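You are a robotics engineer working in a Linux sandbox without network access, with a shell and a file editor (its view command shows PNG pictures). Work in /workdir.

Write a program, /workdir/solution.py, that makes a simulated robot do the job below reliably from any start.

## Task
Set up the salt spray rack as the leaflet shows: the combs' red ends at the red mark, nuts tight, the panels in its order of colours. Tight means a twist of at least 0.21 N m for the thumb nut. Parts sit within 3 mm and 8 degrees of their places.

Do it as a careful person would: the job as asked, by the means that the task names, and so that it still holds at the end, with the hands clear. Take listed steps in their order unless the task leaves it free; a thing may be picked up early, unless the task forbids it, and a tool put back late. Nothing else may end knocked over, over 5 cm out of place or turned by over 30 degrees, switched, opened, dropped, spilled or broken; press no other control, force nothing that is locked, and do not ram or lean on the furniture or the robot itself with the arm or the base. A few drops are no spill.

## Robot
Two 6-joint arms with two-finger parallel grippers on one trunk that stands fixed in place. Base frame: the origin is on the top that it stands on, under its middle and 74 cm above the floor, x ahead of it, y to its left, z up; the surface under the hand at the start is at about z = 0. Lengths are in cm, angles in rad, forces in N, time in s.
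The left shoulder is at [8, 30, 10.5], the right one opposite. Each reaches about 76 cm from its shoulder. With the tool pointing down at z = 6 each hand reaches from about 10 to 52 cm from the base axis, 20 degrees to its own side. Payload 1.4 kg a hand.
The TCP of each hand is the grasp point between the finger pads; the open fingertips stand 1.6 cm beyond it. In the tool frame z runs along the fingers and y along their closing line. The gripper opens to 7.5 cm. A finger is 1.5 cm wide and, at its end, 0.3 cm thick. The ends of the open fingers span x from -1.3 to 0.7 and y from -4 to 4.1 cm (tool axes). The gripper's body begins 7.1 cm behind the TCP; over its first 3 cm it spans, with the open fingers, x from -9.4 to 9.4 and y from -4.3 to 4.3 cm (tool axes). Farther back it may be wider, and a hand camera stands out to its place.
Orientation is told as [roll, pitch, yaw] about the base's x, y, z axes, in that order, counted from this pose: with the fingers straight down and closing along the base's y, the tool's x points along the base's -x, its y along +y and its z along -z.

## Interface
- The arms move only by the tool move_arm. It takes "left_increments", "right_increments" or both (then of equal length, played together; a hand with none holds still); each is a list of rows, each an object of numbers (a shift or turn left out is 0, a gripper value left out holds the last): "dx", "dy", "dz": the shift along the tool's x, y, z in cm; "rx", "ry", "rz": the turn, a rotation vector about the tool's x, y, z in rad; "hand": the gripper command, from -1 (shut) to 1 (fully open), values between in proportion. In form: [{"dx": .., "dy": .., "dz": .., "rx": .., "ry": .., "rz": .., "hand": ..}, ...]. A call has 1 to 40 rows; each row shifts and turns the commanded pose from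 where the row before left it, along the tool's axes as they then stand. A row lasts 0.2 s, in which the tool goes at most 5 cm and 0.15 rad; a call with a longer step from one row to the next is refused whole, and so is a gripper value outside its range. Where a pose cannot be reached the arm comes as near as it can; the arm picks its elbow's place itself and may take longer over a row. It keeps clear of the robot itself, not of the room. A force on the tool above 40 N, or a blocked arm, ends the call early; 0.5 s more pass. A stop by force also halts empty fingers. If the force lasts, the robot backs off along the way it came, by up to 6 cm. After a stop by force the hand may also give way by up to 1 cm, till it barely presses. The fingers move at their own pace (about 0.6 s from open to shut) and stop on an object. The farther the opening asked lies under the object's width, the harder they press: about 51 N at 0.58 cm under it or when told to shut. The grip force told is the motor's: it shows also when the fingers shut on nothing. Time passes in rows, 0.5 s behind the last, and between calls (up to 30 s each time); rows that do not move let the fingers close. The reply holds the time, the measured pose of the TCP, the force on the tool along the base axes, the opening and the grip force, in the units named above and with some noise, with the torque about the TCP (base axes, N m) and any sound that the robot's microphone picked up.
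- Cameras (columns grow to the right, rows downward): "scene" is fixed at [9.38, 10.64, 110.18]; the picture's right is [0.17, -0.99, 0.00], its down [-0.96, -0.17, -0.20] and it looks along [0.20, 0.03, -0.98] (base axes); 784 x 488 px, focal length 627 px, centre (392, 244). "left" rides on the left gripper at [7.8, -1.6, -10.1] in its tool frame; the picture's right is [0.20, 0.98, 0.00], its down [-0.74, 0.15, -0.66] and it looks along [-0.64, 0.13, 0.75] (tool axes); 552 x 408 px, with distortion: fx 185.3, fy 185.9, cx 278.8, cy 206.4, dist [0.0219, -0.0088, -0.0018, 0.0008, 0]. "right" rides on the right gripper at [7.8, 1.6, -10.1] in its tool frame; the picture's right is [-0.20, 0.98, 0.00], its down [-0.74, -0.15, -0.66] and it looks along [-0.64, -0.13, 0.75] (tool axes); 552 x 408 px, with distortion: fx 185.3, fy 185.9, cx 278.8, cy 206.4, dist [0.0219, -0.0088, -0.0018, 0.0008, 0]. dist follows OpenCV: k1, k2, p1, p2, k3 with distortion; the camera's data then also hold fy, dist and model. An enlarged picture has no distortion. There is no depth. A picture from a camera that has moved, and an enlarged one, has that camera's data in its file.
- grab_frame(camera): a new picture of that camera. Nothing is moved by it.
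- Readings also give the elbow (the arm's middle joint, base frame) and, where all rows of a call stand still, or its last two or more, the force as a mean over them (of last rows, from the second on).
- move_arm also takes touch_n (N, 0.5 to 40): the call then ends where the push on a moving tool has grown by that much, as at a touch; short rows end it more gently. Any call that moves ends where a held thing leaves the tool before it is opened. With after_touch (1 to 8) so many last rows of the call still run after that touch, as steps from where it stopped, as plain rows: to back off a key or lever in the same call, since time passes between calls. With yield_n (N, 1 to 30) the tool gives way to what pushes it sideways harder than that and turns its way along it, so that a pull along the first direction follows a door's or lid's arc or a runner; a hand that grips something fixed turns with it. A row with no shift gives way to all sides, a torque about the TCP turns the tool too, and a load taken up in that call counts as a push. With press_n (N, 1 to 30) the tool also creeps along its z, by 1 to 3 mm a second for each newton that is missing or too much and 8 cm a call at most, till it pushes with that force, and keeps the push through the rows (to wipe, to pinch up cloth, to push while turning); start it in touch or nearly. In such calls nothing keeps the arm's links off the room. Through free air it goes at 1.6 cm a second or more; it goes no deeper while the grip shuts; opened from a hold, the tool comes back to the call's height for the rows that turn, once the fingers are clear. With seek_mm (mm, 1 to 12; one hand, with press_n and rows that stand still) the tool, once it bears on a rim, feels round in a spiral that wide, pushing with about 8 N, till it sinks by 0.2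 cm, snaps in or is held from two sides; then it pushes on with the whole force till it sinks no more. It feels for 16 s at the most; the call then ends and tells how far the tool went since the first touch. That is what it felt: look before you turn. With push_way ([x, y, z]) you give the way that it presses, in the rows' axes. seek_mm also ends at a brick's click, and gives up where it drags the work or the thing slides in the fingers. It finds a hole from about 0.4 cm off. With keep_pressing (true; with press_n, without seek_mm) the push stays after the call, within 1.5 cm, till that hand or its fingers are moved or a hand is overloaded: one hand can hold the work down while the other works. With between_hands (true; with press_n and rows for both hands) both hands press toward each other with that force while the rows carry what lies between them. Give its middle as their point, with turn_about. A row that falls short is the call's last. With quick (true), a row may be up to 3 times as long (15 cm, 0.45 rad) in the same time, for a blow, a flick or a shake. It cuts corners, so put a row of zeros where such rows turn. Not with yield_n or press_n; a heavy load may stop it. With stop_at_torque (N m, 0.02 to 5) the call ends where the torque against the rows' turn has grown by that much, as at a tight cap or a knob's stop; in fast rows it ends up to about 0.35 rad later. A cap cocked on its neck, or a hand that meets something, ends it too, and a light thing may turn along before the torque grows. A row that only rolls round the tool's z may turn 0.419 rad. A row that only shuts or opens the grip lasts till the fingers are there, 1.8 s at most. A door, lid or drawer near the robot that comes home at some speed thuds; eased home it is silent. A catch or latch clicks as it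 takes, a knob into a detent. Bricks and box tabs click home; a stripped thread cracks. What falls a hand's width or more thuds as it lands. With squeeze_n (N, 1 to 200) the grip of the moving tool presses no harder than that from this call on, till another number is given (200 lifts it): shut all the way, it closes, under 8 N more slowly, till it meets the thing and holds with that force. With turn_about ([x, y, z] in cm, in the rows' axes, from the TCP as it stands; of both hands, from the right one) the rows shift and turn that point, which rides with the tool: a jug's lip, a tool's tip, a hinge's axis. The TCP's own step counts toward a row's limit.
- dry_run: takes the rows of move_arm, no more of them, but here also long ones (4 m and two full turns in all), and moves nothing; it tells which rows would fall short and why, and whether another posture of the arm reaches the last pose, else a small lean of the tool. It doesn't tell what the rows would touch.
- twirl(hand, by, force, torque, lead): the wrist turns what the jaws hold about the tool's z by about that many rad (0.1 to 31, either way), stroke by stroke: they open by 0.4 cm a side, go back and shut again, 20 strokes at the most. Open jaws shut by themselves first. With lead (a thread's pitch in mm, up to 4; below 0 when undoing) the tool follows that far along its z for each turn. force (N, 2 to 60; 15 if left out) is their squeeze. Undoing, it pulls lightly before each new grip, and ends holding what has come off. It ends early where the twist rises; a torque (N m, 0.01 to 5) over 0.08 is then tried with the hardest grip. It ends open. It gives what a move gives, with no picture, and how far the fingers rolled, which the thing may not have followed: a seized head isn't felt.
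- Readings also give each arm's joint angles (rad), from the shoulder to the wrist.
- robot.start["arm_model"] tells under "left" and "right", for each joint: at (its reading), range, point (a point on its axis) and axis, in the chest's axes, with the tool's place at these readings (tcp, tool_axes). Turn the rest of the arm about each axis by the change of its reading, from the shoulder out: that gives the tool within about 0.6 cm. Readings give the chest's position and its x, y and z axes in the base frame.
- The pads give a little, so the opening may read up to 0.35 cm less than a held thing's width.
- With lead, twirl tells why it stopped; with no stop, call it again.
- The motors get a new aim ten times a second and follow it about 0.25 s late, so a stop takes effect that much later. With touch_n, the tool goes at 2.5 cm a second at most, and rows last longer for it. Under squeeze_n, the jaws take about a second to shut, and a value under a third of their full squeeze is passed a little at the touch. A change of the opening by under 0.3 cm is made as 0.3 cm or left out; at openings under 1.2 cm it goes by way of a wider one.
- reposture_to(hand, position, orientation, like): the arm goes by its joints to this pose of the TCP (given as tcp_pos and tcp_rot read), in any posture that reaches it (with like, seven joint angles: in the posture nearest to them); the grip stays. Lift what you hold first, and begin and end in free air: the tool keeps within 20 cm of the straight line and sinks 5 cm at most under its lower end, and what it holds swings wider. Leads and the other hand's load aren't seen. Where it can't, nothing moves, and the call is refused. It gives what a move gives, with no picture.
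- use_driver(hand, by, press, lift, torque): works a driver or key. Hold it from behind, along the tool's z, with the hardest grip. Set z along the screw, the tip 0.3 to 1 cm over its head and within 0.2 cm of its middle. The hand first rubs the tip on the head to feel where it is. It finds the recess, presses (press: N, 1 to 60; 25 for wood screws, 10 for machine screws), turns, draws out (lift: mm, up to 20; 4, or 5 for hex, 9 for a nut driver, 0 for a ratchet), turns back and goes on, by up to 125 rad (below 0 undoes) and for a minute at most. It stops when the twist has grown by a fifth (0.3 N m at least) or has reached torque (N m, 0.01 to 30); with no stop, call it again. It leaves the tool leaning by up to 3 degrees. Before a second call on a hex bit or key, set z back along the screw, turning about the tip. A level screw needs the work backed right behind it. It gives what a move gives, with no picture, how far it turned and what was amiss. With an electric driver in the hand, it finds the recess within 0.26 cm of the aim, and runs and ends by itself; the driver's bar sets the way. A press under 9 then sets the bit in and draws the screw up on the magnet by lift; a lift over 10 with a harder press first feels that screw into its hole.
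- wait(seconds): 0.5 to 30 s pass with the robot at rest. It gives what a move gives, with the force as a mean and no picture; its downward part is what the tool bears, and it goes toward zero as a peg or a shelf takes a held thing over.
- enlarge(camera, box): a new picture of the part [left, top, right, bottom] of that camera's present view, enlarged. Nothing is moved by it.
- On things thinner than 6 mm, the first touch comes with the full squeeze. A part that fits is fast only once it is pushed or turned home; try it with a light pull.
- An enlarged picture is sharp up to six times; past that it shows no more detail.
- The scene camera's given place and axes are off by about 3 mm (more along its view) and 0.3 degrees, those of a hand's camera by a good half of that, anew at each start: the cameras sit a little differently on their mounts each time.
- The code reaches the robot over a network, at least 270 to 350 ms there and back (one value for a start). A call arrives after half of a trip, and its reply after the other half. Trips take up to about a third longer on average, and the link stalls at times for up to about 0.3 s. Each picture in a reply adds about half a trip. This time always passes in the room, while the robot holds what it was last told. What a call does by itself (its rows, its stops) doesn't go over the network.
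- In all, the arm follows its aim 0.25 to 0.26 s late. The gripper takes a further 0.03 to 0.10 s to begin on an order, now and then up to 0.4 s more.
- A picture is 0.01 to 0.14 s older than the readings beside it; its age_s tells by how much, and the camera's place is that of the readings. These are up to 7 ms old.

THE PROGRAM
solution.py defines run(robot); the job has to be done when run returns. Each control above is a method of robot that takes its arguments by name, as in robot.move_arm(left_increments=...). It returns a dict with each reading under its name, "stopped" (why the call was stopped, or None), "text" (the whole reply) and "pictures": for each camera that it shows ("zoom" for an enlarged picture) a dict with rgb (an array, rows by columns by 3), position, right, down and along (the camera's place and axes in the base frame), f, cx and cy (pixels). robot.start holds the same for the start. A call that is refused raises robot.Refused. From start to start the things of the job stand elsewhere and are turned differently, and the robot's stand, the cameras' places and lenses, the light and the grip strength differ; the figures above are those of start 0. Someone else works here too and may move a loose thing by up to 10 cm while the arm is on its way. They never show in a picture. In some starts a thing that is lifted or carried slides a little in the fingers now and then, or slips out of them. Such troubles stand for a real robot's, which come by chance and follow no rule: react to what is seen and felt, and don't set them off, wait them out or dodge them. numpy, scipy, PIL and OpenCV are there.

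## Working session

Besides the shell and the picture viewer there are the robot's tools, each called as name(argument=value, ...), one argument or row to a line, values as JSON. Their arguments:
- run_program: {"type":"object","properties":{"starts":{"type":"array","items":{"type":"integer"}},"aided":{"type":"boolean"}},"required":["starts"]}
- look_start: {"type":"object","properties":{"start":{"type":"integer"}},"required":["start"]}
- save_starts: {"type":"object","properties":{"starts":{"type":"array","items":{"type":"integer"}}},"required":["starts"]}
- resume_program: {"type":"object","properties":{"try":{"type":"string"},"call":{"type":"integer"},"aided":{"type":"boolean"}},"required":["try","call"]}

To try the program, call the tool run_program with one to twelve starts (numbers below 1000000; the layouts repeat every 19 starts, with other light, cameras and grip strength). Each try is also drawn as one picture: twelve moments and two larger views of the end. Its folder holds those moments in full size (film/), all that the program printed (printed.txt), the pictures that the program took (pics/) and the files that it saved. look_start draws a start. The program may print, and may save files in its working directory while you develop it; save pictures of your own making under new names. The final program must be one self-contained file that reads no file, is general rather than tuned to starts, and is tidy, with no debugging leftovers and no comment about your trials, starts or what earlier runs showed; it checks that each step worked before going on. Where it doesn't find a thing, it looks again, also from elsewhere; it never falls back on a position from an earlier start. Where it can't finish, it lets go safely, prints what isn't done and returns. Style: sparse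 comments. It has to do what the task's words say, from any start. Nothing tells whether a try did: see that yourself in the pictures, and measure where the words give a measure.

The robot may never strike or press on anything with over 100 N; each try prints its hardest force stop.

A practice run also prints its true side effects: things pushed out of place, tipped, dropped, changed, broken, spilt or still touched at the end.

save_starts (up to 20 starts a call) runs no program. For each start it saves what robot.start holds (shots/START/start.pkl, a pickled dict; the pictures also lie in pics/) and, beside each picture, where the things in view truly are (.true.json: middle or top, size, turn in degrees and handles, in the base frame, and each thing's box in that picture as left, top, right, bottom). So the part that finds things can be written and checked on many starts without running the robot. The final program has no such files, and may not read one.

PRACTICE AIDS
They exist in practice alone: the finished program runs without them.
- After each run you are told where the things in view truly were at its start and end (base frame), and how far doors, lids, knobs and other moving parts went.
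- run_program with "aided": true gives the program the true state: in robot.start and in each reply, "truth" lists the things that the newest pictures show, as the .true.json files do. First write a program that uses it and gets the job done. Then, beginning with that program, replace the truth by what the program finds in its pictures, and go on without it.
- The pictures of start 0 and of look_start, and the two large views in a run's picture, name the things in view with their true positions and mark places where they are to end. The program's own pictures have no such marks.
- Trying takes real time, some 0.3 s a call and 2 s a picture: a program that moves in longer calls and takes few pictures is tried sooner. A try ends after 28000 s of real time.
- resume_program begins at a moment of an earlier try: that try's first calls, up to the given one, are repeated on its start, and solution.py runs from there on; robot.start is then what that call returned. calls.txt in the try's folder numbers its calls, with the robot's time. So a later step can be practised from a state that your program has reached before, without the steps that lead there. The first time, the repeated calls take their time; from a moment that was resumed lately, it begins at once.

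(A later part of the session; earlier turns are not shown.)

View /workdir/view/s.png

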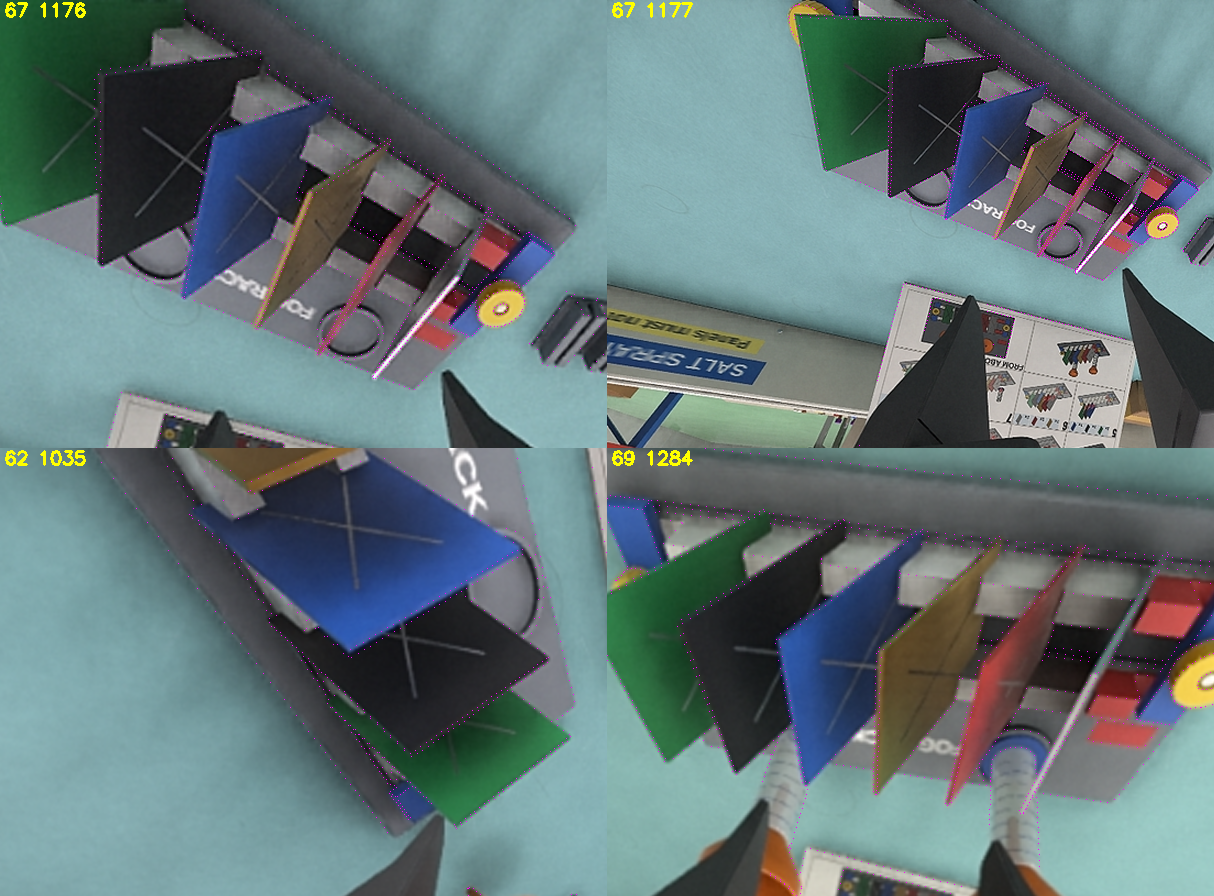

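```bash
cd /workdir; wc -l src/*; cat src/p4_world*
```

```text
   104 src/p0_geom.py
   250 src/p1_arm.py
   303 src/p2_shapes.py
   368 src/p3_vision.py
   396 src/p4_world.py
   160 src/p5_plan.py
   307 src/p6_grips.py
   771 src/p7_job.py
  2659 total


# ---------------------------------------------------------------- what is known

LEEWAYS = (1, 3, 8)


class Thing:
    """Something with an uncertain pose, kept relative to the table, an arm or another thing."""

    def __init__(self, shape, slot, parent=None, local=None):
        self.shape, self.slot, self.parent, self.local = shape, slot, parent, local
        self.colour, self.misses, self.sightings, self.last, self.home = None, 0, 0, None, (None, None)
        self.cast, self.tints = np.zeros(2), np.zeros((6, 4))

    def __str__(self):
        return f"{self.colour} panel" if self.colour else self.shape.name

    @property
    def pose(self):
        if self.local is None:
            raise Trouble(f"the {self} is lost")
        if isinstance(self.parent, Arm):
            return self.parent.true_tool() @ self.local
        return self.parent.pose @ self.local if self.parent else self.local

    @property
    def known(self):
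        return self.local is not None and (not isinstance(self.parent, Thing) or self.parent.known)


class World:
    """A Kalman filter over the arms' reading errors, the cameras' places and the things' poses."""
    PLAY = np.array([0.22, 0.2, 0.2, 0.25, 0.25, 0.25]) * DEG
    IN_SLOT = spread([0.03, 0.1, 0.02], [0.2, 2, 0.5])

    def __init__(self, robot):
        self.robot = robot
        self.arms = [Arm(robot, "left"), Arm(robot, "right")]
        slots = (np.arange(6) + 6 * i for i in itertools.count())
        for arm in self.arms:
            arm.slot = np.concatenate([next(slots) for _ in range(4)])
        shapes = (LEAFLET, BASE, BLOCK, FUNNEL, CYLINDER, COMB, NUT, BAR, STAND, PANEL)
        self.things = [Thing(s, next(slots)) for s in shapes for _ in range(s.count)]
        self.leaflet, self.base, self.block = self.things[:3]
        self.cameras = {name: Thing(None, next(slots)) for name in ("scene", "left", "right")}
        self.P = np.zeros((next(slots)[0],) * 2)
        self.table = [-30.0, 42.0]
        self.surveyed = self.passing = False
        self.cells = grid(np.arange(0, 60, 4.0), np.arange(-88, 90, 4.0), [1.0])
        self.interest = np.ones(len(self.cells))
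        for panel, x in zip(self.all(PANEL), BLOCK_SLOTS):
            self.put(panel, self.block, shift(x, 0, 0.6), self.IN_SLOT)
        for name, arm in (("scene", None), ("left", self.arms[0]), ("right", self.arms[1])):
            camera = self.cameras[name]
            camera.name, camera.lens = name, Lens(robot.start["pictures"][name])
            if arm:
                camera.mount = inv(arm.tool(arm.q)) @ camera.lens.given
                self.put(camera, arm, camera.mount, spread(0.18, 0.2))
                offsets, sags = np.array([0.7, 0.7, 0.9, 3, 3, 3]) * DEG, np.array([0, 0.6, 0.6, 0.6, 0.6, 0]) * DEG
                self.P[arm.slot, arm.slot] = np.r_[offsets, sags, self.PLAY, [1.5] * 3, [0.35 * DEG] * 3] ** 2
                self.update(self.locate(arm)[1][:3], np.zeros(3), 0.5 ** 2 * np.eye(3))
                arm.camera = camera
            else:
                self.put(camera, None, camera.lens.given, spread([0.3, 0.3, 0.7], 0.3))

    def all(self, shape):
        return [t for t in self.things if t.shape is shape]

    def known(self):
        return [t for t in self.things if t.known]

    def children(self, parent):
        return [t for t in self.things if t.parent is parent and t.local is not None]

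    def other(self, arm):
        return self.arms[arm is self.arms[0]]

    def put(self, thing, parent, local, C):
        thing.parent, thing.local, thing.misses = parent, local, 0
        self.P[thing.slot] = self.P[:, thing.slot] = 0
        self.loosen(thing, C)

    def loosen(self, thing, C):
        self.P[np.ix_(thing.slot, thing.slot)] += C

    def locate(self, node):
        """A pose, and how it depends on the filter's state."""
        H = np.zeros((6, len(self.P)))
        if node is None:
            return np.eye(4), H
        if isinstance(node, Arm):
            T, J = node.true_tool(), node.jacobian(node.true_angles(node.q))
            H[:, node.slot] = np.hstack([J, J * node.loads(node.q), J, adjoint(inv(T) @ shift(*node.root))])
            return T, H
        T, H = self.locate(node.parent)
        H = adjoint(inv(node.local)) @ H
        H[:, node.slot] += np.eye(6)
        return T @ node.local, H

    def relative(self, thing, to):
        (A, Ha), (B, Hb) = self.locate(to), self.locate(thing)
        M = inv(A) @ B
        return M, Hb - adjoint(inv(M)) @ Ha

    def attach(self, thing, parent):
        self.age()
        thing.local, H = self.relative(thing, parent)
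        thing.parent = parent
        self.P[thing.slot] = H @ self.P
        self.P[:, thing.slot] = self.P @ H.T

    def age(self):
        """Play in the joints is forgotten as they move."""
        for arm in self.arms:
            keep, slot = np.exp(-arm.travel / 0.8), arm.slot[12:18]
            arm.errors[12:18] *= keep
            self.P[slot] *= keep[:, None]
            self.P[:, slot] *= keep
            self.P[slot, slot] += (1 - keep ** 2) * self.PLAY ** 2 + np.minimum(0.4 * arm.travel, 0.1 * DEG) ** 2
            arm.travel[:] = 0

    def surprise(self, H, z, R):
        return z @ np.linalg.solve(H @ self.P @ H.T + R, z)

    def update(self, H, z, R):
        K = np.linalg.solve(H @ self.P @ H.T + R, H @ self.P).T
        self.P = self.P - K @ H @ self.P
        self.P = (self.P + self.P.T) / 2
        change = K @ z
        for arm in self.arms:
            arm.errors = arm.errors + change[arm.slot]
        for thing in self.things + list(self.cameras.values()):
            if thing.local is not None:
                thing.local = thing.local @ twist(change[thing.slot])

    def snapshot(self):
        nodes = self.things + list(self.cameras.values())
        return self.P.copy(), [a.errors.copy() for a in self.arms], [(t, t.parent, t.local) for t in nodes]

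    def restore(self, snapshot):
        self.P = snapshot[0].copy()
        for arm, errors in zip(self.arms, snapshot[1]):
            arm.errors = errors.copy()
        for thing, parent, local in snapshot[2]:
            thing.parent, thing.local = parent, local

    @staticmethod
    def on_table(shape, pose, shifts, yaw):
        """The spread of something that can only slide and turn on the table."""
        A = adjoint(inv(pose) @ shift(*pose[:3, 3]))
        C = A @ spread([shifts, shifts, shape.lift], [0.1, 0.1, yaw]) @ A.T
        if shape.round:
            C[5], C[:, 5], C[5, 5] = 0, 0, 1e-6
        return C

    def slack(self, thing, leeway=1.0):
        """How far a thing may be from where it was left without being sought anew."""
        if thing.parent is None:
            extent = norm(np.ptp(np.vstack(thing.shape.corners), axis=0))
            return leeway ** 2 * self.on_table(thing.shape, thing.pose, 0.25, 40 / extent ** 1.2)
        if isinstance(thing.parent, Arm):
            A = adjoint(inv(thing.local) @ shift(z=0.8))
            rock = leeway if thing.shape is FUNNEL else 0.4 * min(leeway, 1)  # the pads keep the other parts square
            return A @ spread([0.2 * leeway, 0.04 * min(leeway, 1), 0.2 * leeway], [rock, 3 * leeway, rock]) @ A.T
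        return leeway ** 2 * spread(0.1, 0.8)

    def balls(self, arm, q):
        B = arm_balls(arm.side, arm.width)
        F = arm.true_frames(q)[B[:, 4].astype(int)]
        return np.c_[apply(F, B[:, None, :3])[:, 0], B[:, 3:]]

    def cover(self, camera, but=(), pose=None):
        back = inv(camera.pose if pose is None else pose)
        shapes = [(t.shape, back @ t.pose, 0.08) for t in self.known() if t not in but]
        balls = [np.c_[np.linspace((0, 0, 3), (-24, 0, 60), 16), np.full(16, 4.5)]]
        for arm in self.arms:
            balls.append(np.c_[np.linspace(arm.root - 7 * UP, arm.root + 2 * UP, 3), np.full(3, 5.0)])
            B = self.balls(arm, arm.q)
            if camera.parent is arm:
                tool = inv(camera.local)
                shapes += [(FINGER, tool @ k @ shift(y=arm.width / 2), 0.18) for k in (np.eye(4), MIRROR)]
                shapes.append((PALM, tool, 0.3))
                B = B[B[:, 4] < 2] if pose is None else B[:0]
            balls.append(B[:, :4] + [0, 0, 0, 0.3])
        balls = np.vstack(balls)
        return Cover(shapes, np.c_[apply(back, balls[:, :3]), balls[:, 3]])

    # ------------------------------------------------------------ looking

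    def shoot(self, camera, around=None):
        """A picture, enlarged around some points if they are given."""
        if around is None:
            data = self.robot.grab_frame(camera=camera.name)["pictures"][camera.name]
        else:
            wide = camera.lens
            U = np.clip(wide.pixels(apply(inv(camera.pose), around)), 0, wide.size)
            size = wide.size * np.clip((np.ptp(U, axis=0) / wide.size).max(), 0.22, 1)
            corner = np.clip((U.min(0) + U.max(0) - size) / 2, 0, wide.size - size)
            frame = np.r_[corner, corner + size].astype(int).tolist()
            data = self.robot.enlarge(camera=camera.name, box=frame)["pictures"]["zoom"]
        picture = Picture(data, camera)
        if camera.parent:
            camera.parent.note(camera.parent.q, picture.given @ inv(camera.mount))
        self.age()
        return picture

    def observe(self, picture, thing, leeways=(1,), least=0.5):
        """Refines a thing's pose. True if it is there, False if it is not, None if the picture cannot tell."""
        M, H = self.relative(thing, picture.eye)
        if not picture.may_show(apply(M, thing.shape.spots[:, :3])):
            return None
        C, cover = 2 * H @ self.P @ H.T + spread(0.03, 0.1), self.cover(picture.eye, [thing])
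        fit = Fit(picture, thing.shape, M, C, cover)
        enough, granted = 0.7 * fit.points, 0
        for leeway in leeways:
            if fit.points >= 25 and fit.quality < 0.8:
                wider = max((Fit(picture, thing.shape, M, C + self.slack(thing, leeway), cover, coarse)
                             for coarse in ((0, 4) if picture.focal[0] > 300 else (0,))), key=lambda f: f.quality * (f.points >= enough))
                if wider.points >= enough and wider.quality > max(fit.quality + 0.12, 0.62):
                    fit, granted = wider, leeway
        self.loosen(thing, self.slack(thing, granted))
        if fit.points < 25:
            return None
        if fit.quality < least:
            in_view = picture.distortion is not None or picture.shows(picture.pixels(apply(M, thing.shape.spots[:, :3]))).mean() > 0.5
            return False if in_view and fit.points > 0.4 * fit.contour.whole and fit.contrast < 0.35 else None
        A = adjoint(shift(*fit.contour.X.mean(0)))
        R = fit.noise + A @ spread(0.012 + min(0.001, 0.8 / picture.focal[0]) * np.median(fit.contour.Y[:, 2]), 0.1) @ A.T
        if self.surprise(H, fit.shifted, R) > 22:
            if fit.quality < 0.62:
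                return None
            self.loosen(thing, self.slack(thing, 0.3))
            R = R * max(1, self.surprise(H, fit.shifted, R) / 16)
        self.update(H, fit.shifted, R)
        thing.misses, thing.sightings = 0, thing.sightings + 1
        for patch, total in zip(thing.shape.patches, thing.tints):
            total += picture.tint(apply(fit.M, patch), cover)
        return True

    def bearings(self, picture):
        """Roughly fixes a hand camera's pose by everything known in its picture."""
        camera, H = self.locate(picture.eye)
        C = H @ self.P @ H.T
        if np.trace(C[3:, 3:]) < (1.0 * DEG) ** 2:
            return
        parts = [(t, Contour(picture, t.shape, inv(camera) @ t.pose, self.cover(picture.eye, [t]))) for t in self.known()]
        parts = [(c.Y, c.U, c.N, c.colour) for _, c in parts if len(c.X)]
        if parts:
            Y, U, N, colour = map(np.concatenate, zip(*parts))
            J = pixel_jacobian(picture, np.eye(4), Y)
            d = align(picture, U, N, colour, J, 1.5 * C + spread(0.2, 0.2))
            J = (J * N[..., None]).sum(1)[colour > 0]
            self.update(H, -d, inv(J.T @ J / max(len(J), 50) + 0.01 * inv(C)) + spread(0.3, 0.3))

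    def review(self, picture, things=None, handled=None):
        """Observes known things; those that are not where they were are sought nearby, or forgotten."""
        before = self.snapshot()
        self.bearings(picture)
        seen = {t: self.observe(picture, t, LEEWAYS if t is handled else (1,)) for t in things or self.things if t.known}
        missed = [t for t, there in seen.items() if there is False and t.parent is None
                  and {seen.get(part) for part in self.children(t)} - {None} != {True}]
        if len(missed) > max(2, list(seen.values()).count(True)):
            self.restore(before)
            return {}
        for thing in missed:
            pose, misses = thing.local, thing.misses
            thing.last, thing.local = pose, None
            if not self.search(picture, thing, within=14):
                thing.local, thing.misses = pose, misses
                self.doubt(thing)
        return seen

    def doubt(self, thing):
        thing.misses += 1
        if thing.misses > 1:
            self.forget(thing)

    def forget(self, thing):
        thing.last, thing.parent, thing.local = thing.pose, None, None
        self.interest += 0.05 + 8 * np.exp(-(norm(self.cells[:, :2] - thing.last[:2, 3], axis=1) / 10) ** 2)

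    def over_table(self, X):
        return (X[:, 0] > -9) & (X[:, 0] < 64) & (X[:, 1] > self.table[0] - 2) & (X[:, 1] < self.table[1] + 2)

    def measure_table(self, picture):
        X = grid(np.arange(0, 50, 2.0), np.arange(-110, 110, 2.0), [0])
        Y = apply(inv(picture.eye.pose), X)
        U = picture.pixels(Y)
        bare = (Y[:, 2] > 0.6 * norm(Y, axis=1)) & picture.shows(U) & (picture.sample(picture.maps, SOLID, U) < 0.3)
        ys = X[:110, 1][bare.reshape(-1, 110).sum(0) > 5]
        self.table = [min([self.table[0], *ys]), max([self.table[1], *ys])]

    @staticmethod
    def overlaps(shape, pose, things):
        X = apply(pose, shape.spots[shape.spots[:, 4] > 0, :3])
        others = [(FIXTURES, X)] + [(t.shape, apply(inv(t.pose), X)) for t in things]
        return any(np.mean((Y @ S[:, :3].T + S[:, 3]).max(1) < 0.15) > 0.2 for other, Y in others for S in other.solids)

    def search(self, picture, thing, within=None):
        """Seeks a thing whose place is not known, anywhere or within a distance of its last place."""
        def allowed(X):
            return self.over_table(X) & (within is None or norm(X[:, :2] - thing.last[:2, 3], axis=1) < within + extent)

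        panels = self.children(thing) if thing is self.block else []
        slots = [BLOCK_SLOTS[self.all(PANEL).index(p)] for p in panels]
        shape = make_block(slots) if panels else thing.shape
        body, extent = shape.spots[shape.spots[:, 4] > 0, :3], norm(shape.spots[:, :2], axis=1).max()
        camera, H = self.locate(picture.eye)
        rivals = [t for t in self.known() if t.sightings > 2 or thing is not self.block]
        cover, fits = self.cover(picture.eye), []
        for usual, rest in zip([True] + [False] * 3, shape.rests):
            found = [c for c in candidates(picture, camera, shape, rest, cover, allowed) if allowed(apply(c[1], body)).all()]
            for score, pose in found[:4 if usual else 3]:
                A = adjoint(inv(pose) @ camera) @ H
                C = self.on_table(shape, pose, 0.7, 1.5 * shape.pitch / DEG) + A @ self.P @ A.T + spread(0.03, 0.1)
                fit = Fit(picture, shape, inv(camera) @ pose, C, cover)
                quality, contrast = (0.42, 0.15) if panels else (0.62 if usual and within is None else 0.72, 0.3)
                if (fit.points > 30 and fit.quality > quality and fit.contrast > contrast
                        and fit.points > 0.45 * fit.contour.whole and not self.overlaps(shape, camera @ fit.M, rivals)):
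                    away = 0 if thing.last is None else min(norm((pose - thing.last)[:2, 3]), 12)
                    fits.append((fit.quality + 0.3 * fit.contrast + 0.2 * score + 0.1 * usual - 0.008 * away, pose, fit))
        for _, pose, fit in sorted(fits, key=lambda f: -f[0])[:2]:
            before, turned = self.snapshot(), bool(panels) and thing.last is not None and thing.last[:2, 0] @ pose[:2, 0] < 0
            if turned and len(panels) < len(BLOCK_SLOTS):
                continue
            self.put(thing, None, pose, self.on_table(shape, pose, 3.0, 20))
            self.update(self.relative(thing, picture.eye)[1], fit.shifted, 2 * fit.noise + spread(0.1, 0.3))
            if turned:
                self.put(thing, None, thing.local @ rz(np.pi), self.on_table(shape, thing.local @ rz(np.pi), 0.3, 1))
            for panel, x in zip(panels, slots):
                self.put(panel, thing, shift(x, 0, 0.6), self.IN_SLOT)
                panel.tints[:] = 0
            seen = [self.observe(picture, panel) for panel in panels]
            if seen.count(True) >= min(len(panels), 4) and False not in seen:
                thing.sightings = 1
                for other in self.known() if panels else ():
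                    if other.parent is None and other is not thing and self.overlaps(other.shape, other.pose, [thing]):
                        self.forget(other)
                return True
            self.restore(before)
        return False

    def vacant(self, thing):
        """Whether the slot or seat where a part last stood is free."""
        parent, local = thing.home
        return isinstance(parent, Thing) and parent.known and not any(
            t.shape is thing.shape and norm((t.local - local)[:3, 3]) < 1 for t in self.children(parent))

    def search_home(self, picture, thing):
        if thing.shape is PANEL or not self.vacant(thing):
            return False
        (parent, local), before = thing.home, self.snapshot()
        self.put(thing, parent, local, spread(0.1, 1.5))
        if self.observe(picture, thing, least=0.72):
            return True
        self.restore(before)
        return False

    def search_tipped(self, views, panel):
        """Seeks a lost panel in several views: in its last slot, or leaning or lying anywhere near."""
        (parent, local), options = panel.home, []
        homes = [parent.pose @ local] if self.vacant(panel) else []
        for pose in homes + Tipping([t for t in self.known() if t.shape is not LEAFLET], panel.last[:3, 3]).best(views, panel.last):
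            for C in (spread(0.3, 4), spread(0.1, 1.5), spread(0.05, 0.5)):
                fits, weight, pull = [fit for view in views if (fit := view.fit(pose, C)).points > 30], inv(C), np.zeros(6)
                for fit in fits:
                    W = inv(fit.noise + spread(0.05, 0.5)) * fit.quality ** 2
                    weight, pull = weight + W, pull + W @ fit.shifted
                pose = pose @ twist(np.linalg.solve(weight, pull))
            share = sum(fit.quality * fit.points for fit in fits) / (sum(fit.points for fit in fits) + 60)
            if len(fits) > 1 and share > 0.62 and any(view.agrees(pose) for view in views):
                options.append((share + 0.4 * np.mean([view.scores(pose[None], 0.15) for view in views]), pose))
        if not options:
            return False
        pose = max(options, key=first)[1]
        middle = (pose @ shift(z=5))[:3, 3]
        if homes and moved(PANEL, pose, homes[0]) < 0.9:
            self.put(panel, parent, inv(parent.pose) @ pose, spread(0.1, 1.5))
        elif abs(pose[2, 0]) > 0.995 and middle[2] < 0.45:
            pose = shift(*middle[:2]) @ rz(np.arctan2(pose[1, 2], pose[0, 2])) @ PANEL.rests[0] @ shift(z=-5)
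            self.put(panel, None, pose, self.on_table(PANEL, pose, 0.3, 2))
        else:
            self.put(panel, None, pose, spread(0.2, 2))
        return True

    def search_all(self, picture):
        failed = set()
        for thing in self.things:
            if thing.local is None and not self.search_home(picture, thing):
                if thing.shape not in failed and not self.search(picture, thing):
                    failed.add(thing.shape)
        Y = apply(inv(picture.eye.pose), self.cells)
        clear = (Y[:, 2] > 2) & picture.shows(picture.pixels(Y), 20)
        clear[clear] = ~self.cover(picture.eye).hides(Y[clear])
        self.interest[clear] *= 1 - 0.8 * ramp(picture.focal[0] / norm(Y[clear], axis=1), 2, 8)
```

```bash
cd /workdir; cat src/p3_vision*
```

```text
# ---------------------------------------------------------------- pictures

TABLE_TINT = np.array([-0.26, -0.01])


class Lens:
    def __init__(self, data):
        self.size = np.array(np.shape(data["rgb"])[1::-1])
        self.focal = np.array([data["f"], data.get("fy", data["f"])])
        self.centre = np.array([data["cx"], data["cy"]])
        self.distortion = data.get("dist")
        left, _, right = np.linalg.svd(np.c_[data["right"], data["down"], data["along"]])
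        self.given = shift(*data["position"])
        self.given[:3, :3] = left @ right

    def pixels(self, X):
        p = X[..., :2] / np.maximum(X[..., 2:], 0.5)
        if self.distortion is not None:
            k1, k2, p1, p2, _ = self.distortion
            x, y = p[..., 0], p[..., 1]
            r2 = np.minimum(x * x + y * y, 5)
            g = 1 + k1 * r2 + k2 * r2 * r2
            p = np.stack([x * g + 2 * p1 * x * y + p2 * (r2 + 2 * x * x),
                          y * g + p1 * (r2 + 2 * y * y) + 2 * p2 * x * y], -1)
        return p * self.focal + self.centre

    def shows(self, U, border=3):
        return ((U > border) & (U < self.size - border)).all(-1)

    def may_show(self, X):
        U = self.pixels(X[X[:, 2] > 1])
        return len(U) > 0 and (U.max(0) > 0).all() and (U.min(0) < self.size).all()


class Picture(Lens):
    def __init__(self, data, eye):
        super().__init__(data)
        self.eye, self.rgb = eye, np.asarray(data["rgb"])
        L = np.log(cv2.GaussianBlur(self.rgb.astype(np.float32), (0, 0), 0.6) + 20)
        self.shades = np.dstack([L.mean(2), 1.3 * (L[..., 0] - L[..., 1]), L[..., 2] - L[..., 1]])
        self.sort_colours()

    def sort_colours(self):
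        """Maps of how well each pixel fits each colour, with the table as white balance."""
        L = np.log(cv2.GaussianBlur(self.rgb.astype(np.float32), (0, 0), 0.8) + 10)
        u, v, light = L[..., 0] - L[..., 1], L[..., 2] - L[..., 1], L[..., 1]
        table = (u < -0.14) & (u > -0.45) & (v - u > 0.13) & (np.abs(v) < 0.15) & (light > 4.2)
        if table.mean() > 0.06:
            self.eye.cast = np.array([np.median(u[table]), np.median(v[table])]) - TABLE_TINT
        level = np.median(light[table]) if table.mean() > 0.02 else np.percentile(light, 60) + 0.25
        u, v, light = u - self.eye.cast[0], v - self.eye.cast[1], light - level
        self.tints = np.dstack([u, v, light])
        table = ramp(u, -0.09, -0.19) * ramp(np.abs(v), 0.25, 0.12) * ramp(light, -1.3, -0.8)
        red = ramp(u, 0.15, 0.4) * ramp(v + 0.4 * u, -0.1, 0.08)
        blue = ramp(v, 0.16, 0.33) * ramp(u, 0.1, -0.1)
        yellow = ramp(v, -0.25, -0.5) * ramp(u, -0.27, -0.12) * ramp(u + 0.3 * v, 0.14, 0.02)
        orange = ramp(v + 0.4 * u, 0, -0.2) * ramp(u + 0.3 * v, 0.1, 0.25)
        green = ramp(u, -0.15, -0.3) * ramp(v, -0.15, -0.28)
        white = ramp(np.hypot(u + 0.03, v + 0.03), 0.24, 0.15) * ramp(light, -0.3, -0.05)
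        paint = np.maximum.reduce([red, blue, yellow, green])
        self.maps = np.stack([0 * u, 1 - table, white, ramp(light, -0.55, -0.95), red, blue, yellow, orange, paint])
        self.maps = self.maps.astype(np.float32)

    def sample(self, maps, colour, U):
        I = np.clip(U, 0, self.size - 1).astype(int)
        return maps[colour, I[..., 1], I[..., 0]]

    def tint(self, X, cover):
        """The colour at some points and a 1, both weighted by the pixels that show them."""
        X = X[(X[:, 2] > 2) & self.shows(self.pixels(X))]
        I = self.pixels(X[~cover.hides(X)]).astype(int)
        pixels = len(np.unique(I // 2, axis=0))
        return np.r_[np.median(self.tints[I[:, 1], I[:, 0]], 0), 1] * pixels if pixels > 4 else np.zeros(4)

    def steps(self, U, N, reach, coarse=1, colour=PLAIN):
        """Strength of a change of colour along each normal, at every half (coarse) pixel."""
        shades = cv2.GaussianBlur(self.shades, (0, 0), 0.5 * coarse) if coarse > 1 else self.shades
        s = np.arange(-reach - 1, reach + 1.01, 0.5) * coarse
        along, total = np.c_[N[:, 1], -N[:, 0]], 0
        for k in (-1.2, 0, 1.2):
            Q = (U[:, None] + s[:, None] * N[:, None] + k * along[:, None] - 0.5).astype(np.float32)
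            total = total + cv2.remap(shades, Q[..., 0], Q[..., 1], cv2.INTER_LINEAR, borderMode=cv2.BORDER_REPLICATE) / 3
        change = total[:, 3:-1] - total[:, 1:-3]
        inward = np.reshape(np.select([colour == LIGHTER, colour == DARKER], [1, -1], 0), (-1, 1))
        return norm(change, axis=2) * np.where(inward * change[..., 0] < 0, 0.05, 1)


def pierced(X, eye, solids, margin):
    """Which of the points cannot be seen from the eye."""
    hit = np.zeros(len(X), bool)
    for S in solids:
        a, b = X @ S[:, :3].T + S[:, 3] - margin, (eye - X) @ S[:, :3].T
        t = -a / np.where(np.abs(b) < 1e-9, 1e-9, b)
        enter, leave = np.where(b < -1e-9, t, 0).max(1), np.where(b >= -1e-9, t, 1).min(1)
        hit |= np.maximum(enter, 0) < np.minimum(leave, 1)
    return hit


def near_rays(X, centres, radii):
    t = np.clip(X @ centres.T / (X * X).sum(1)[:, None], 0, 1)
    return norm(t[..., None] * X[:, None] - centres, axis=2) < radii


class Cover:
    """What may hide a point from a camera: shapes and balls, in the camera's frame."""

    def __init__(self, shapes, balls):
        self.shapes, self.balls = shapes, balls
        bounds = [np.vstack(shape.corners) for shape, _, _ in shapes]
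        self.centres = np.array([apply(M, (V.max(0) + V.min(0))[None] / 2)[0] for V, (_, M, _) in zip(bounds, shapes)])
        self.radii = np.array([norm(np.ptp(V, axis=0)) / 2 + 1 for V in bounds])

    def hides(self, X):
        hit = near_rays(X, self.balls[:, :3], self.balls[:, 3]).any(1)
        if self.shapes:
            for close, (shape, M, margin) in zip(near_rays(X, self.centres, self.radii).T, self.shapes):
                close = close & ~hit
                if close.any():
                    back = inv(M)
                    hit[close] = pierced(apply(back, X[close]), back[:3, 3], shape.solids, margin)
        return hit


class Contour:
    """Points on the visible edges of a shape with the pose M in a picture's camera frame."""

    def __init__(self, picture, shape, M, cover):
        eye, E = inv(M)[:3, 3], shape.edges
        front1, front2 = (((eye - E[:, :3]) * E[:, k:k + 3]).sum(1) > 0 for k in (6, 9))
        keep = np.where(E[:, 12] > 0, front1 | front2, front1 != front2)
        E, colour = E[keep], np.where(front1 & front2, PLAIN, E[:, 13])[keep].astype(int)
        a, d = E[:, :3], E[:, 3:6] - E[:, :3]
        sight = a + d / 2 - eye
        count = norm(np.cross(d, sight), axis=1) / np.maximum((sight ** 2).sum(1), 25) * picture.focal[0]
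        count /= np.clip(count.sum() / 150, 1.2, 3)
        ends = np.r_[0, np.cumsum(np.minimum(count, 400))]
        u = np.arange(0.5, ends[-1])
        i = np.searchsorted(ends, u) - 1
        X = a[i] + d[i] * ((u - ends[i]) / (ends[i + 1] - ends[i]))[:, None]
        Y = apply(M, X)
        ok = (Y[:, 2] > 2) & picture.shows(picture.pixels(Y), 4)
        ok[ok] = ~pierced(X[ok], eye, shape.solids, -0.03)
        self.whole = ok.sum()
        ok[ok] = ~cover.hides(Y[ok])
        ok[np.flatnonzero(ok)[RNG.permutation(ok.sum())[900:]]] = False
        self.X, self.Y, i = X[ok], Y[ok], i[ok]
        self.U, self.colour, self.edge = picture.pixels(self.Y), colour[i], np.flatnonzero(keep)[i]
        T = unit(picture.pixels(apply(M, self.X + 0.01 * unit(d[i]))) - self.U)
        N = np.c_[-T[:, 1], T[:, 0]]
        inward = picture.pixels(apply(M, self.X + 0.01 * E[i, 14:17])) - self.U
        self.N = N * np.where((inward * N).sum(1) < 0, -1, 1)[:, None]


def pixel_jacobian(picture, M, X):
    U = picture.pixels(apply(M, X))
    return np.stack([(picture.pixels(apply(M @ twist(1e-4 * e), X)) - U) * 1e4 for e in np.eye(6)], 2)


def align(picture, U, N, colour, J, C):
    """The twist, within the spread C, that best puts outlines around their colours."""
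    used = np.flatnonzero(colour > 0)
    if len(used) < 8:
        return np.zeros(6)
    used = RNG.permutation(used)[:250]
    U, N, colour, root = U[used], N[used], colour[used], np.linalg.cholesky(C)
    J = (J[used] @ root).astype(np.float32)
    weight = 1 / np.sqrt(np.bincount(colour)[colour])
    weight /= weight.sum()
    width = np.median(np.sqrt((J ** 2).sum((1, 2)) / 2))
    Z = np.vstack([np.zeros(6), RNG.normal(size=(1200, 6)) * 1.2])
    maps, scale = picture.maps.copy(), 1.0
    while True:
        blur = max(1.2, 0.4 * width * scale)
        for c in np.unique(colour):
            maps[c] = cv2.blur(cv2.blur(picture.maps[c], (int(1.2 * blur) * 2 + 1,) * 2), (int(blur) * 2 + 1,) * 2)
        Q = U + (Z.astype(np.float32) @ J.reshape(-1, 6).T).reshape(len(Z), -1, 2)
        contrast = picture.sample(maps, colour, Q + blur * N) - picture.sample(maps, colour, Q - blur * N)
        best = Z[np.argsort(0.002 * (Z * Z).sum(1) - contrast @ weight)[:16]]
        if width * scale < 1.0:
            return root @ best[0]
        scale *= 0.65
        Z = np.vstack([best, np.repeat(best, 24, 0) + RNG.normal(size=(384, 6)) * scale * 0.65])


def nearest_steps(strength, expected, window):
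    s = (np.arange(strength.shape[1]) - strength.shape[1] // 2) * 0.5
    peak = np.zeros(strength.shape, bool)
    peak[:, 1:-1] = (strength[:, 1:-1] >= strength[:, :-2]) & (strength[:, 1:-1] > strength[:, 2:])
    score = peak * strength / (strength + 0.05) * np.exp(-0.5 * ((s - expected[:, None]) / window) ** 2)
    j, rows = np.clip(score.argmax(1), 1, len(s) - 2), np.arange(len(strength))
    a, b, c = strength[rows, j - 1], strength[rows, j], strength[rows, j + 1]
    offset = s[j] + 0.25 * np.clip((a - c) / np.minimum(a - 2 * b + c, -1e-6), -1, 1)
    return offset, np.where(score[rows, j] > 0.02, (b / (b + 0.04)) ** 2, 0)


class Fit:
    """A shape's pose in a picture, sought within the spread C around M; quality is the share of edges met."""

    def __init__(self, picture, shape, M, C, cover, coarse=0):
        self.M, self.quality, self.contrast, self.points = M, 0.0, 0.0, 0
        total, prior = np.zeros(7), block_diag(inv(C), 0)
        blur = np.diag([0] * 6 + [1 / 0.3 ** 2])  # blur moves all edges in or out alike
        for window, scale in [(0, 1)] + [(2.5, coarse)] * (coarse > 0) + [(2.5, 1), (1.5, 1), (1.0, 1)]:
            c = Contour(picture, shape, self.M, cover)
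            if len(c.X) < 15:
                return
            J = pixel_jacobian(picture, self.M, c.X)
            if shape.round:
                J[..., 5] = 0
            if window == 0:
                d = align(picture, c.U, c.N, c.colour, J, C)
            else:
                J = np.c_[(J * c.N[..., None]).sum(1) / scale, np.ones(len(J))]
                strength = picture.steps(c.U, c.N, 7, scale, c.colour)
                noise = 0.35 ** 2 + (0.015 * picture.focal[0] / scale / np.median(c.Y[:, 2])) ** 2
                d = np.r_[self.best_start(strength, J[:, :6], C, total[:6]), 0] if window == 2.5 else np.zeros(7)
                for _ in range(4):
                    offset, weight = nearest_steps(strength, J @ d, window)
                    weight = weight / (1 + ((offset - J @ d) / (0.5 * window)) ** 2)
                    W = J.T * weight * min(1, 40 / max(weight.sum(), 1)) / noise
                    d = np.linalg.solve(W @ J + prior + blur, W @ offset - prior @ total)
            total[:6] += d[:6]
            self.M = self.M @ twist(d[:6])
        self.contour, self.points = c, len(c.X)
        miss = offset - J @ d
        self.met = (np.abs(miss) < 1) & (weight > 0.1)
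        self.quality = self.met.mean()
        coloured = c.colour > 0
        if coloured.sum() > 5:
            inside, outside = (picture.sample(picture.maps, c.colour, c.U + k * c.N) for k in (2, -2))
            self.contrast = (inside - outside)[coloured].mean()
        noise = inv(W @ J + 0.01 * prior + blur)
        self.noise = noise[:6, :6]
        self.shifted = untwist(inv(M) @ self.M) + (noise @ (W @ miss - 0.01 * prior @ total - blur @ d))[:6]

    @staticmethod
    def best_start(strength, J, C, total):
        """Tries many small twists, so that the fit does not settle on a neighbouring line."""
        root = np.linalg.cholesky(inv(inv(C) + J.T @ J / (len(J) * 1.5)))
        used = RNG.permutation(len(J))[:300]
        gain = np.sqrt(strength[used] / (strength[used] + 0.1))
        D, rows = np.vstack([np.zeros(6), RNG.normal(size=(900, 6)) @ root.T]), np.arange(len(used))
        for scale in (0.6, 0.35, 0.2, 0.1):
            smooth = gaussian_filter1d(gain, 3 * scale, axis=1)
            j = np.clip(np.rint(D @ J[used].T * 2).astype(int) + gain.shape[1] // 2, 0, gain.shape[1] - 1)
            cost = 0.003 * (((D + total) @ inv(C)) * (D + total)).sum(1) - smooth[rows, j].mean(1)
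            best = D[np.argsort(cost)[:12]]
            D = np.vstack([best, np.repeat(best, 25, 0) + RNG.normal(size=(300, 6)) @ root.T * scale])
        return best[0]


def candidates(picture, camera, shape, rest, cover, allowed):
    """Likely poses of a shape that rests on the table, best first."""
    anchor = apply(rest, shape.anchor[None])[0]
    rows, cols = np.nonzero(picture.maps[shape.colour, ::2, ::2] > 0.5)
    rays = np.c_[(np.c_[cols, rows] * 2 + 0.5 - picture.centre) / picture.focal, np.ones(len(rows))]
    fall = rays @ camera[2, :3]
    rays = (rays * ((anchor[2] - camera[2, 3]) / np.minimum(fall, -1e-6))[:, None])[fall < -0.1]
    seeds = apply(camera, rays)
    keep = allowed(seeds)
    cell = 0.5 if shape.colour in (RED, ORANGE, YELLOW, BLUE) else 1.0
    _, first = np.unique(np.rint(seeds[keep, :2] / cell), axis=0, return_index=True)
    seeds, rays = seeds[keep][first], rays[keep][first]
    seeds = RNG.permutation(seeds[~cover.hides(rays)])[:700] if len(seeds) else seeds
    if not len(seeds):
        return []
    upright = shape.round and abs(rest[2, 2]) > 0.99
    yaws = np.zeros(1) if upright else np.arange(0, 2 * np.pi, shape.pitch)
    turned = rz(yaws) @ shift(-anchor[0], -anchor[1]) @ rest
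    spots = apply(turned, shape.spots[:, :3]) @ camera[:3, :3]
    origins = apply(inv(camera), seeds * [1, 1, 0])
    colour, weight = shape.spots[:, 3].astype(int), shape.spots[:, 4]
    score = np.zeros((len(seeds), len(yaws)))
    for i, origin in enumerate(origins):
        U = picture.pixels(spots + origin)
        score[i] = np.where(picture.shows(U, 0), picture.sample(picture.maps, colour, U), 0.3) @ weight
    found = []
    while len(found) < 5 and score.max() > 0.4:
        i, j = np.unravel_index(score.argmax(), score.shape)
        found.append((score[i, j], shift(*seeds[i, :2]) @ turned[j]))
        score[np.ix_(norm(seeds - seeds[i], axis=1) < 2.5, np.cos(yaws - yaws[j]) > 0.9)] = 0
    return found


class Tipping:
    """Poses of a panel that came down on an edge near a point and tipped over till it met something."""
    RIM = np.vstack([grid([0], (-3.5, 3.5), np.linspace(0.3, 9.7, 10)), grid([0], np.linspace(-3.1, 3.1, 7), (0, 10))])
    ALONG = np.repeat([[0, 0, 1], [0, 1, 0]], (20, 14), 0)

    def __init__(self, things, point):
        self.corner, self.top = point[:2] - 16, np.zeros((64, 64))
        X = grid(*(c + 0.5 * np.arange(64) for c in self.corner), [0]).reshape(64, 64, 3)
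        for S in [S @ inv(t.pose) for t in things if t.shape is not PANEL for S in t.shape.solids]:
            z = -(X @ S[:, :3].T + S[:, 3]) / np.where(np.abs(S[:, 2]) < 1e-6, -1e-6, S[:, 2])
            high, low = z[..., S[:, 2] >= 1e-6].min(2), z[..., S[:, 2] < 1e-6].max(2)
            self.top = np.maximum(self.top, high * (high > low))
        props = self.top > cv2.erode(self.top, np.ones((3, 3))) + 0.2
        props[::3, ::3] = True
        self.props = np.vstack([(X + self.top[..., None] * UP)[props & (self.top > 0)],
                                *(apply(t.pose, self.RIM) for t in things if t.shape is PANEL)]).astype(np.float32)

    def poses(self, x, y, yaw, start, on_side):
        """From the foot's place, the tilt that it starts with, and whether the foot is a long edge."""
        half, length = np.where(on_side > 0, 5, 3.5), np.where(on_side > 0, 7, 10)
        hinge = shift(x, y) @ rz(yaw)
        foot = hinge[:, None, :2, 3] + np.outer(half, np.linspace(-1, 1, 15))[..., None] * hinge[:, None, :2, 1]
        hinge[:, 2, 3] = self.top[tuple(np.clip(np.rint((foot - self.corner) * 2).astype(int), 0, 63).T)].max(0)
        u, v, w = np.moveaxis(apply(inv(hinge).astype(np.float32), self.props), 2, 0)
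        angle, radius = np.arctan2(u, w), np.hypot(u, w)
        met = (np.abs(v) < half[:, None] + 0.3) & (radius > 0.8) & (radius < length[:, None]) & (angle > start[:, None])
        tilt = np.minimum(np.where(met, angle, np.pi).min(1, initial=np.pi), np.arccos(-np.minimum(hinge[:, 2, 3] / length, 1)))
        T = hinge @ ry(tilt) @ shift(-0.1)
        return np.where(on_side[:, None, None] > 0, T @ shift(z=3.5) @ rx(np.pi / 2) @ shift(z=-5), T)

    def best(self, views, last):
        """The few poses that go best with some views."""
        count, yaw = 9000, np.arctan2(-last[0, 1], last[1, 1])
        Z = np.c_[last[:2, 3] + RNG.normal(size=(count, 2)) * RNG.choice([2, 4.5], (count, 1)),
                  yaw + np.pi * RNG.integers(2, size=count) + RNG.normal(size=count) * RNG.choice([0.1, 0.2, 1], count),
                  RNG.uniform(0, 0.8, count), RNG.uniform(size=count) < 0.15]
        for scale in (0.5, 0.35, 0.22, 0.15):
            T = np.vstack([self.poses(*part.T) for part in np.array_split(Z, 8)])
            score, corners, kept = sum(view.scores(T, scale) for view in views), apply(T, PANEL.corners[0]), []
            for _ in range(40):
                kept.append(score.argmax())
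                score[norm(corners - corners[kept[-1]], axis=2).max(1) < max(2.5 * scale, 0.7)] = 0
            Z = np.vstack([Z[kept], np.repeat(Z[kept], 50, 0) + RNG.normal(size=(2000, 5)) * scale * [1, 1, 0.15, 0.1, 0]])
        return list(T[kept[:8]])


class View:
    """What a picture shows of a lost panel: its colour, and by direction the edges that nothing known explains."""

    def __init__(self, world, picture, panel):
        self.picture, self.back, self.cover = picture, inv(picture.eye.pose), world.cover(picture.eye)
        self.colour = panel.tints[0, :3] / max(panel.tints[0, 3], 1)
        self.alike = np.exp(-0.5 * (((picture.tints - self.colour) / [0.15, 0.15, 0.5]) ** 2).sum(2))[None]
        gx, gy = (cv2.Sobel(picture.shades, -1, *order) / 8 for order in ((1, 0), (0, 1)))
        steps = np.array([norm(gx * np.cos(a) + gy * np.sin(a), axis=2) for a in np.arange(8) * np.pi / 8])
        steps = np.maximum(steps - 2.5 * np.roll(steps, 4, 0) - 0.008, 0)
        explained = np.zeros(steps.shape, np.uint8)
        for thing in world.known():
            c = Contour(picture, thing.shape, self.back @ thing.pose, world.cover(picture.eye, [thing]))
            explained[(self.direction(c.N) + [[-1], [0], [1]]) % 8, c.U[:, 1].astype(int), c.U[:, 0].astype(int)] = 1
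        self.edges = np.float32(steps / (steps + 0.02) * [1 - cv2.dilate(e, np.ones((5, 5))) for e in explained])

    @staticmethod
    def direction(N):
        return np.rint(np.arctan2(N[..., 1], N[..., 0]) * 8 / np.pi).astype(int) % 8

    def scores(self, T, leeway):
        picture, M = self.picture, self.back @ T
        size = int(min(leeway * picture.focal[0] / norm(M[:, :3, 3].mean(0)), 12)) * 2 + 1
        edges = np.array([cv2.blur(cv2.dilate(e, np.ones((size, size))), (size, size)) for e in self.edges])
        U, V = (picture.pixels(apply(M, Tipping.RIM + k * Tipping.ALONG)) for k in (0, 0.1))
        outline = (picture.sample(edges, (self.direction(V - U) + 4) % 8, U) * picture.shows(U)).mean(1)
        face = picture.sample(self.alike, 0, picture.pixels(apply(M, PANEL.patches[0][::4]))).mean(1)
        return outline + 0.25 * face

    def agrees(self, pose):
        """Whether a panel at this pose shows, and in about the right colour."""
        tint = self.picture.tint(apply(self.back @ pose, PANEL.patches[0]), self.cover)
        return tint[3] > 0 and norm((tint[:3] / tint[3] - self.colour) * [1, 1, 0.5]) < 0.7

    def fit(self, pose, C):
        return Fit(self.picture, PANEL, self.back @ pose, C, self.cover)
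```

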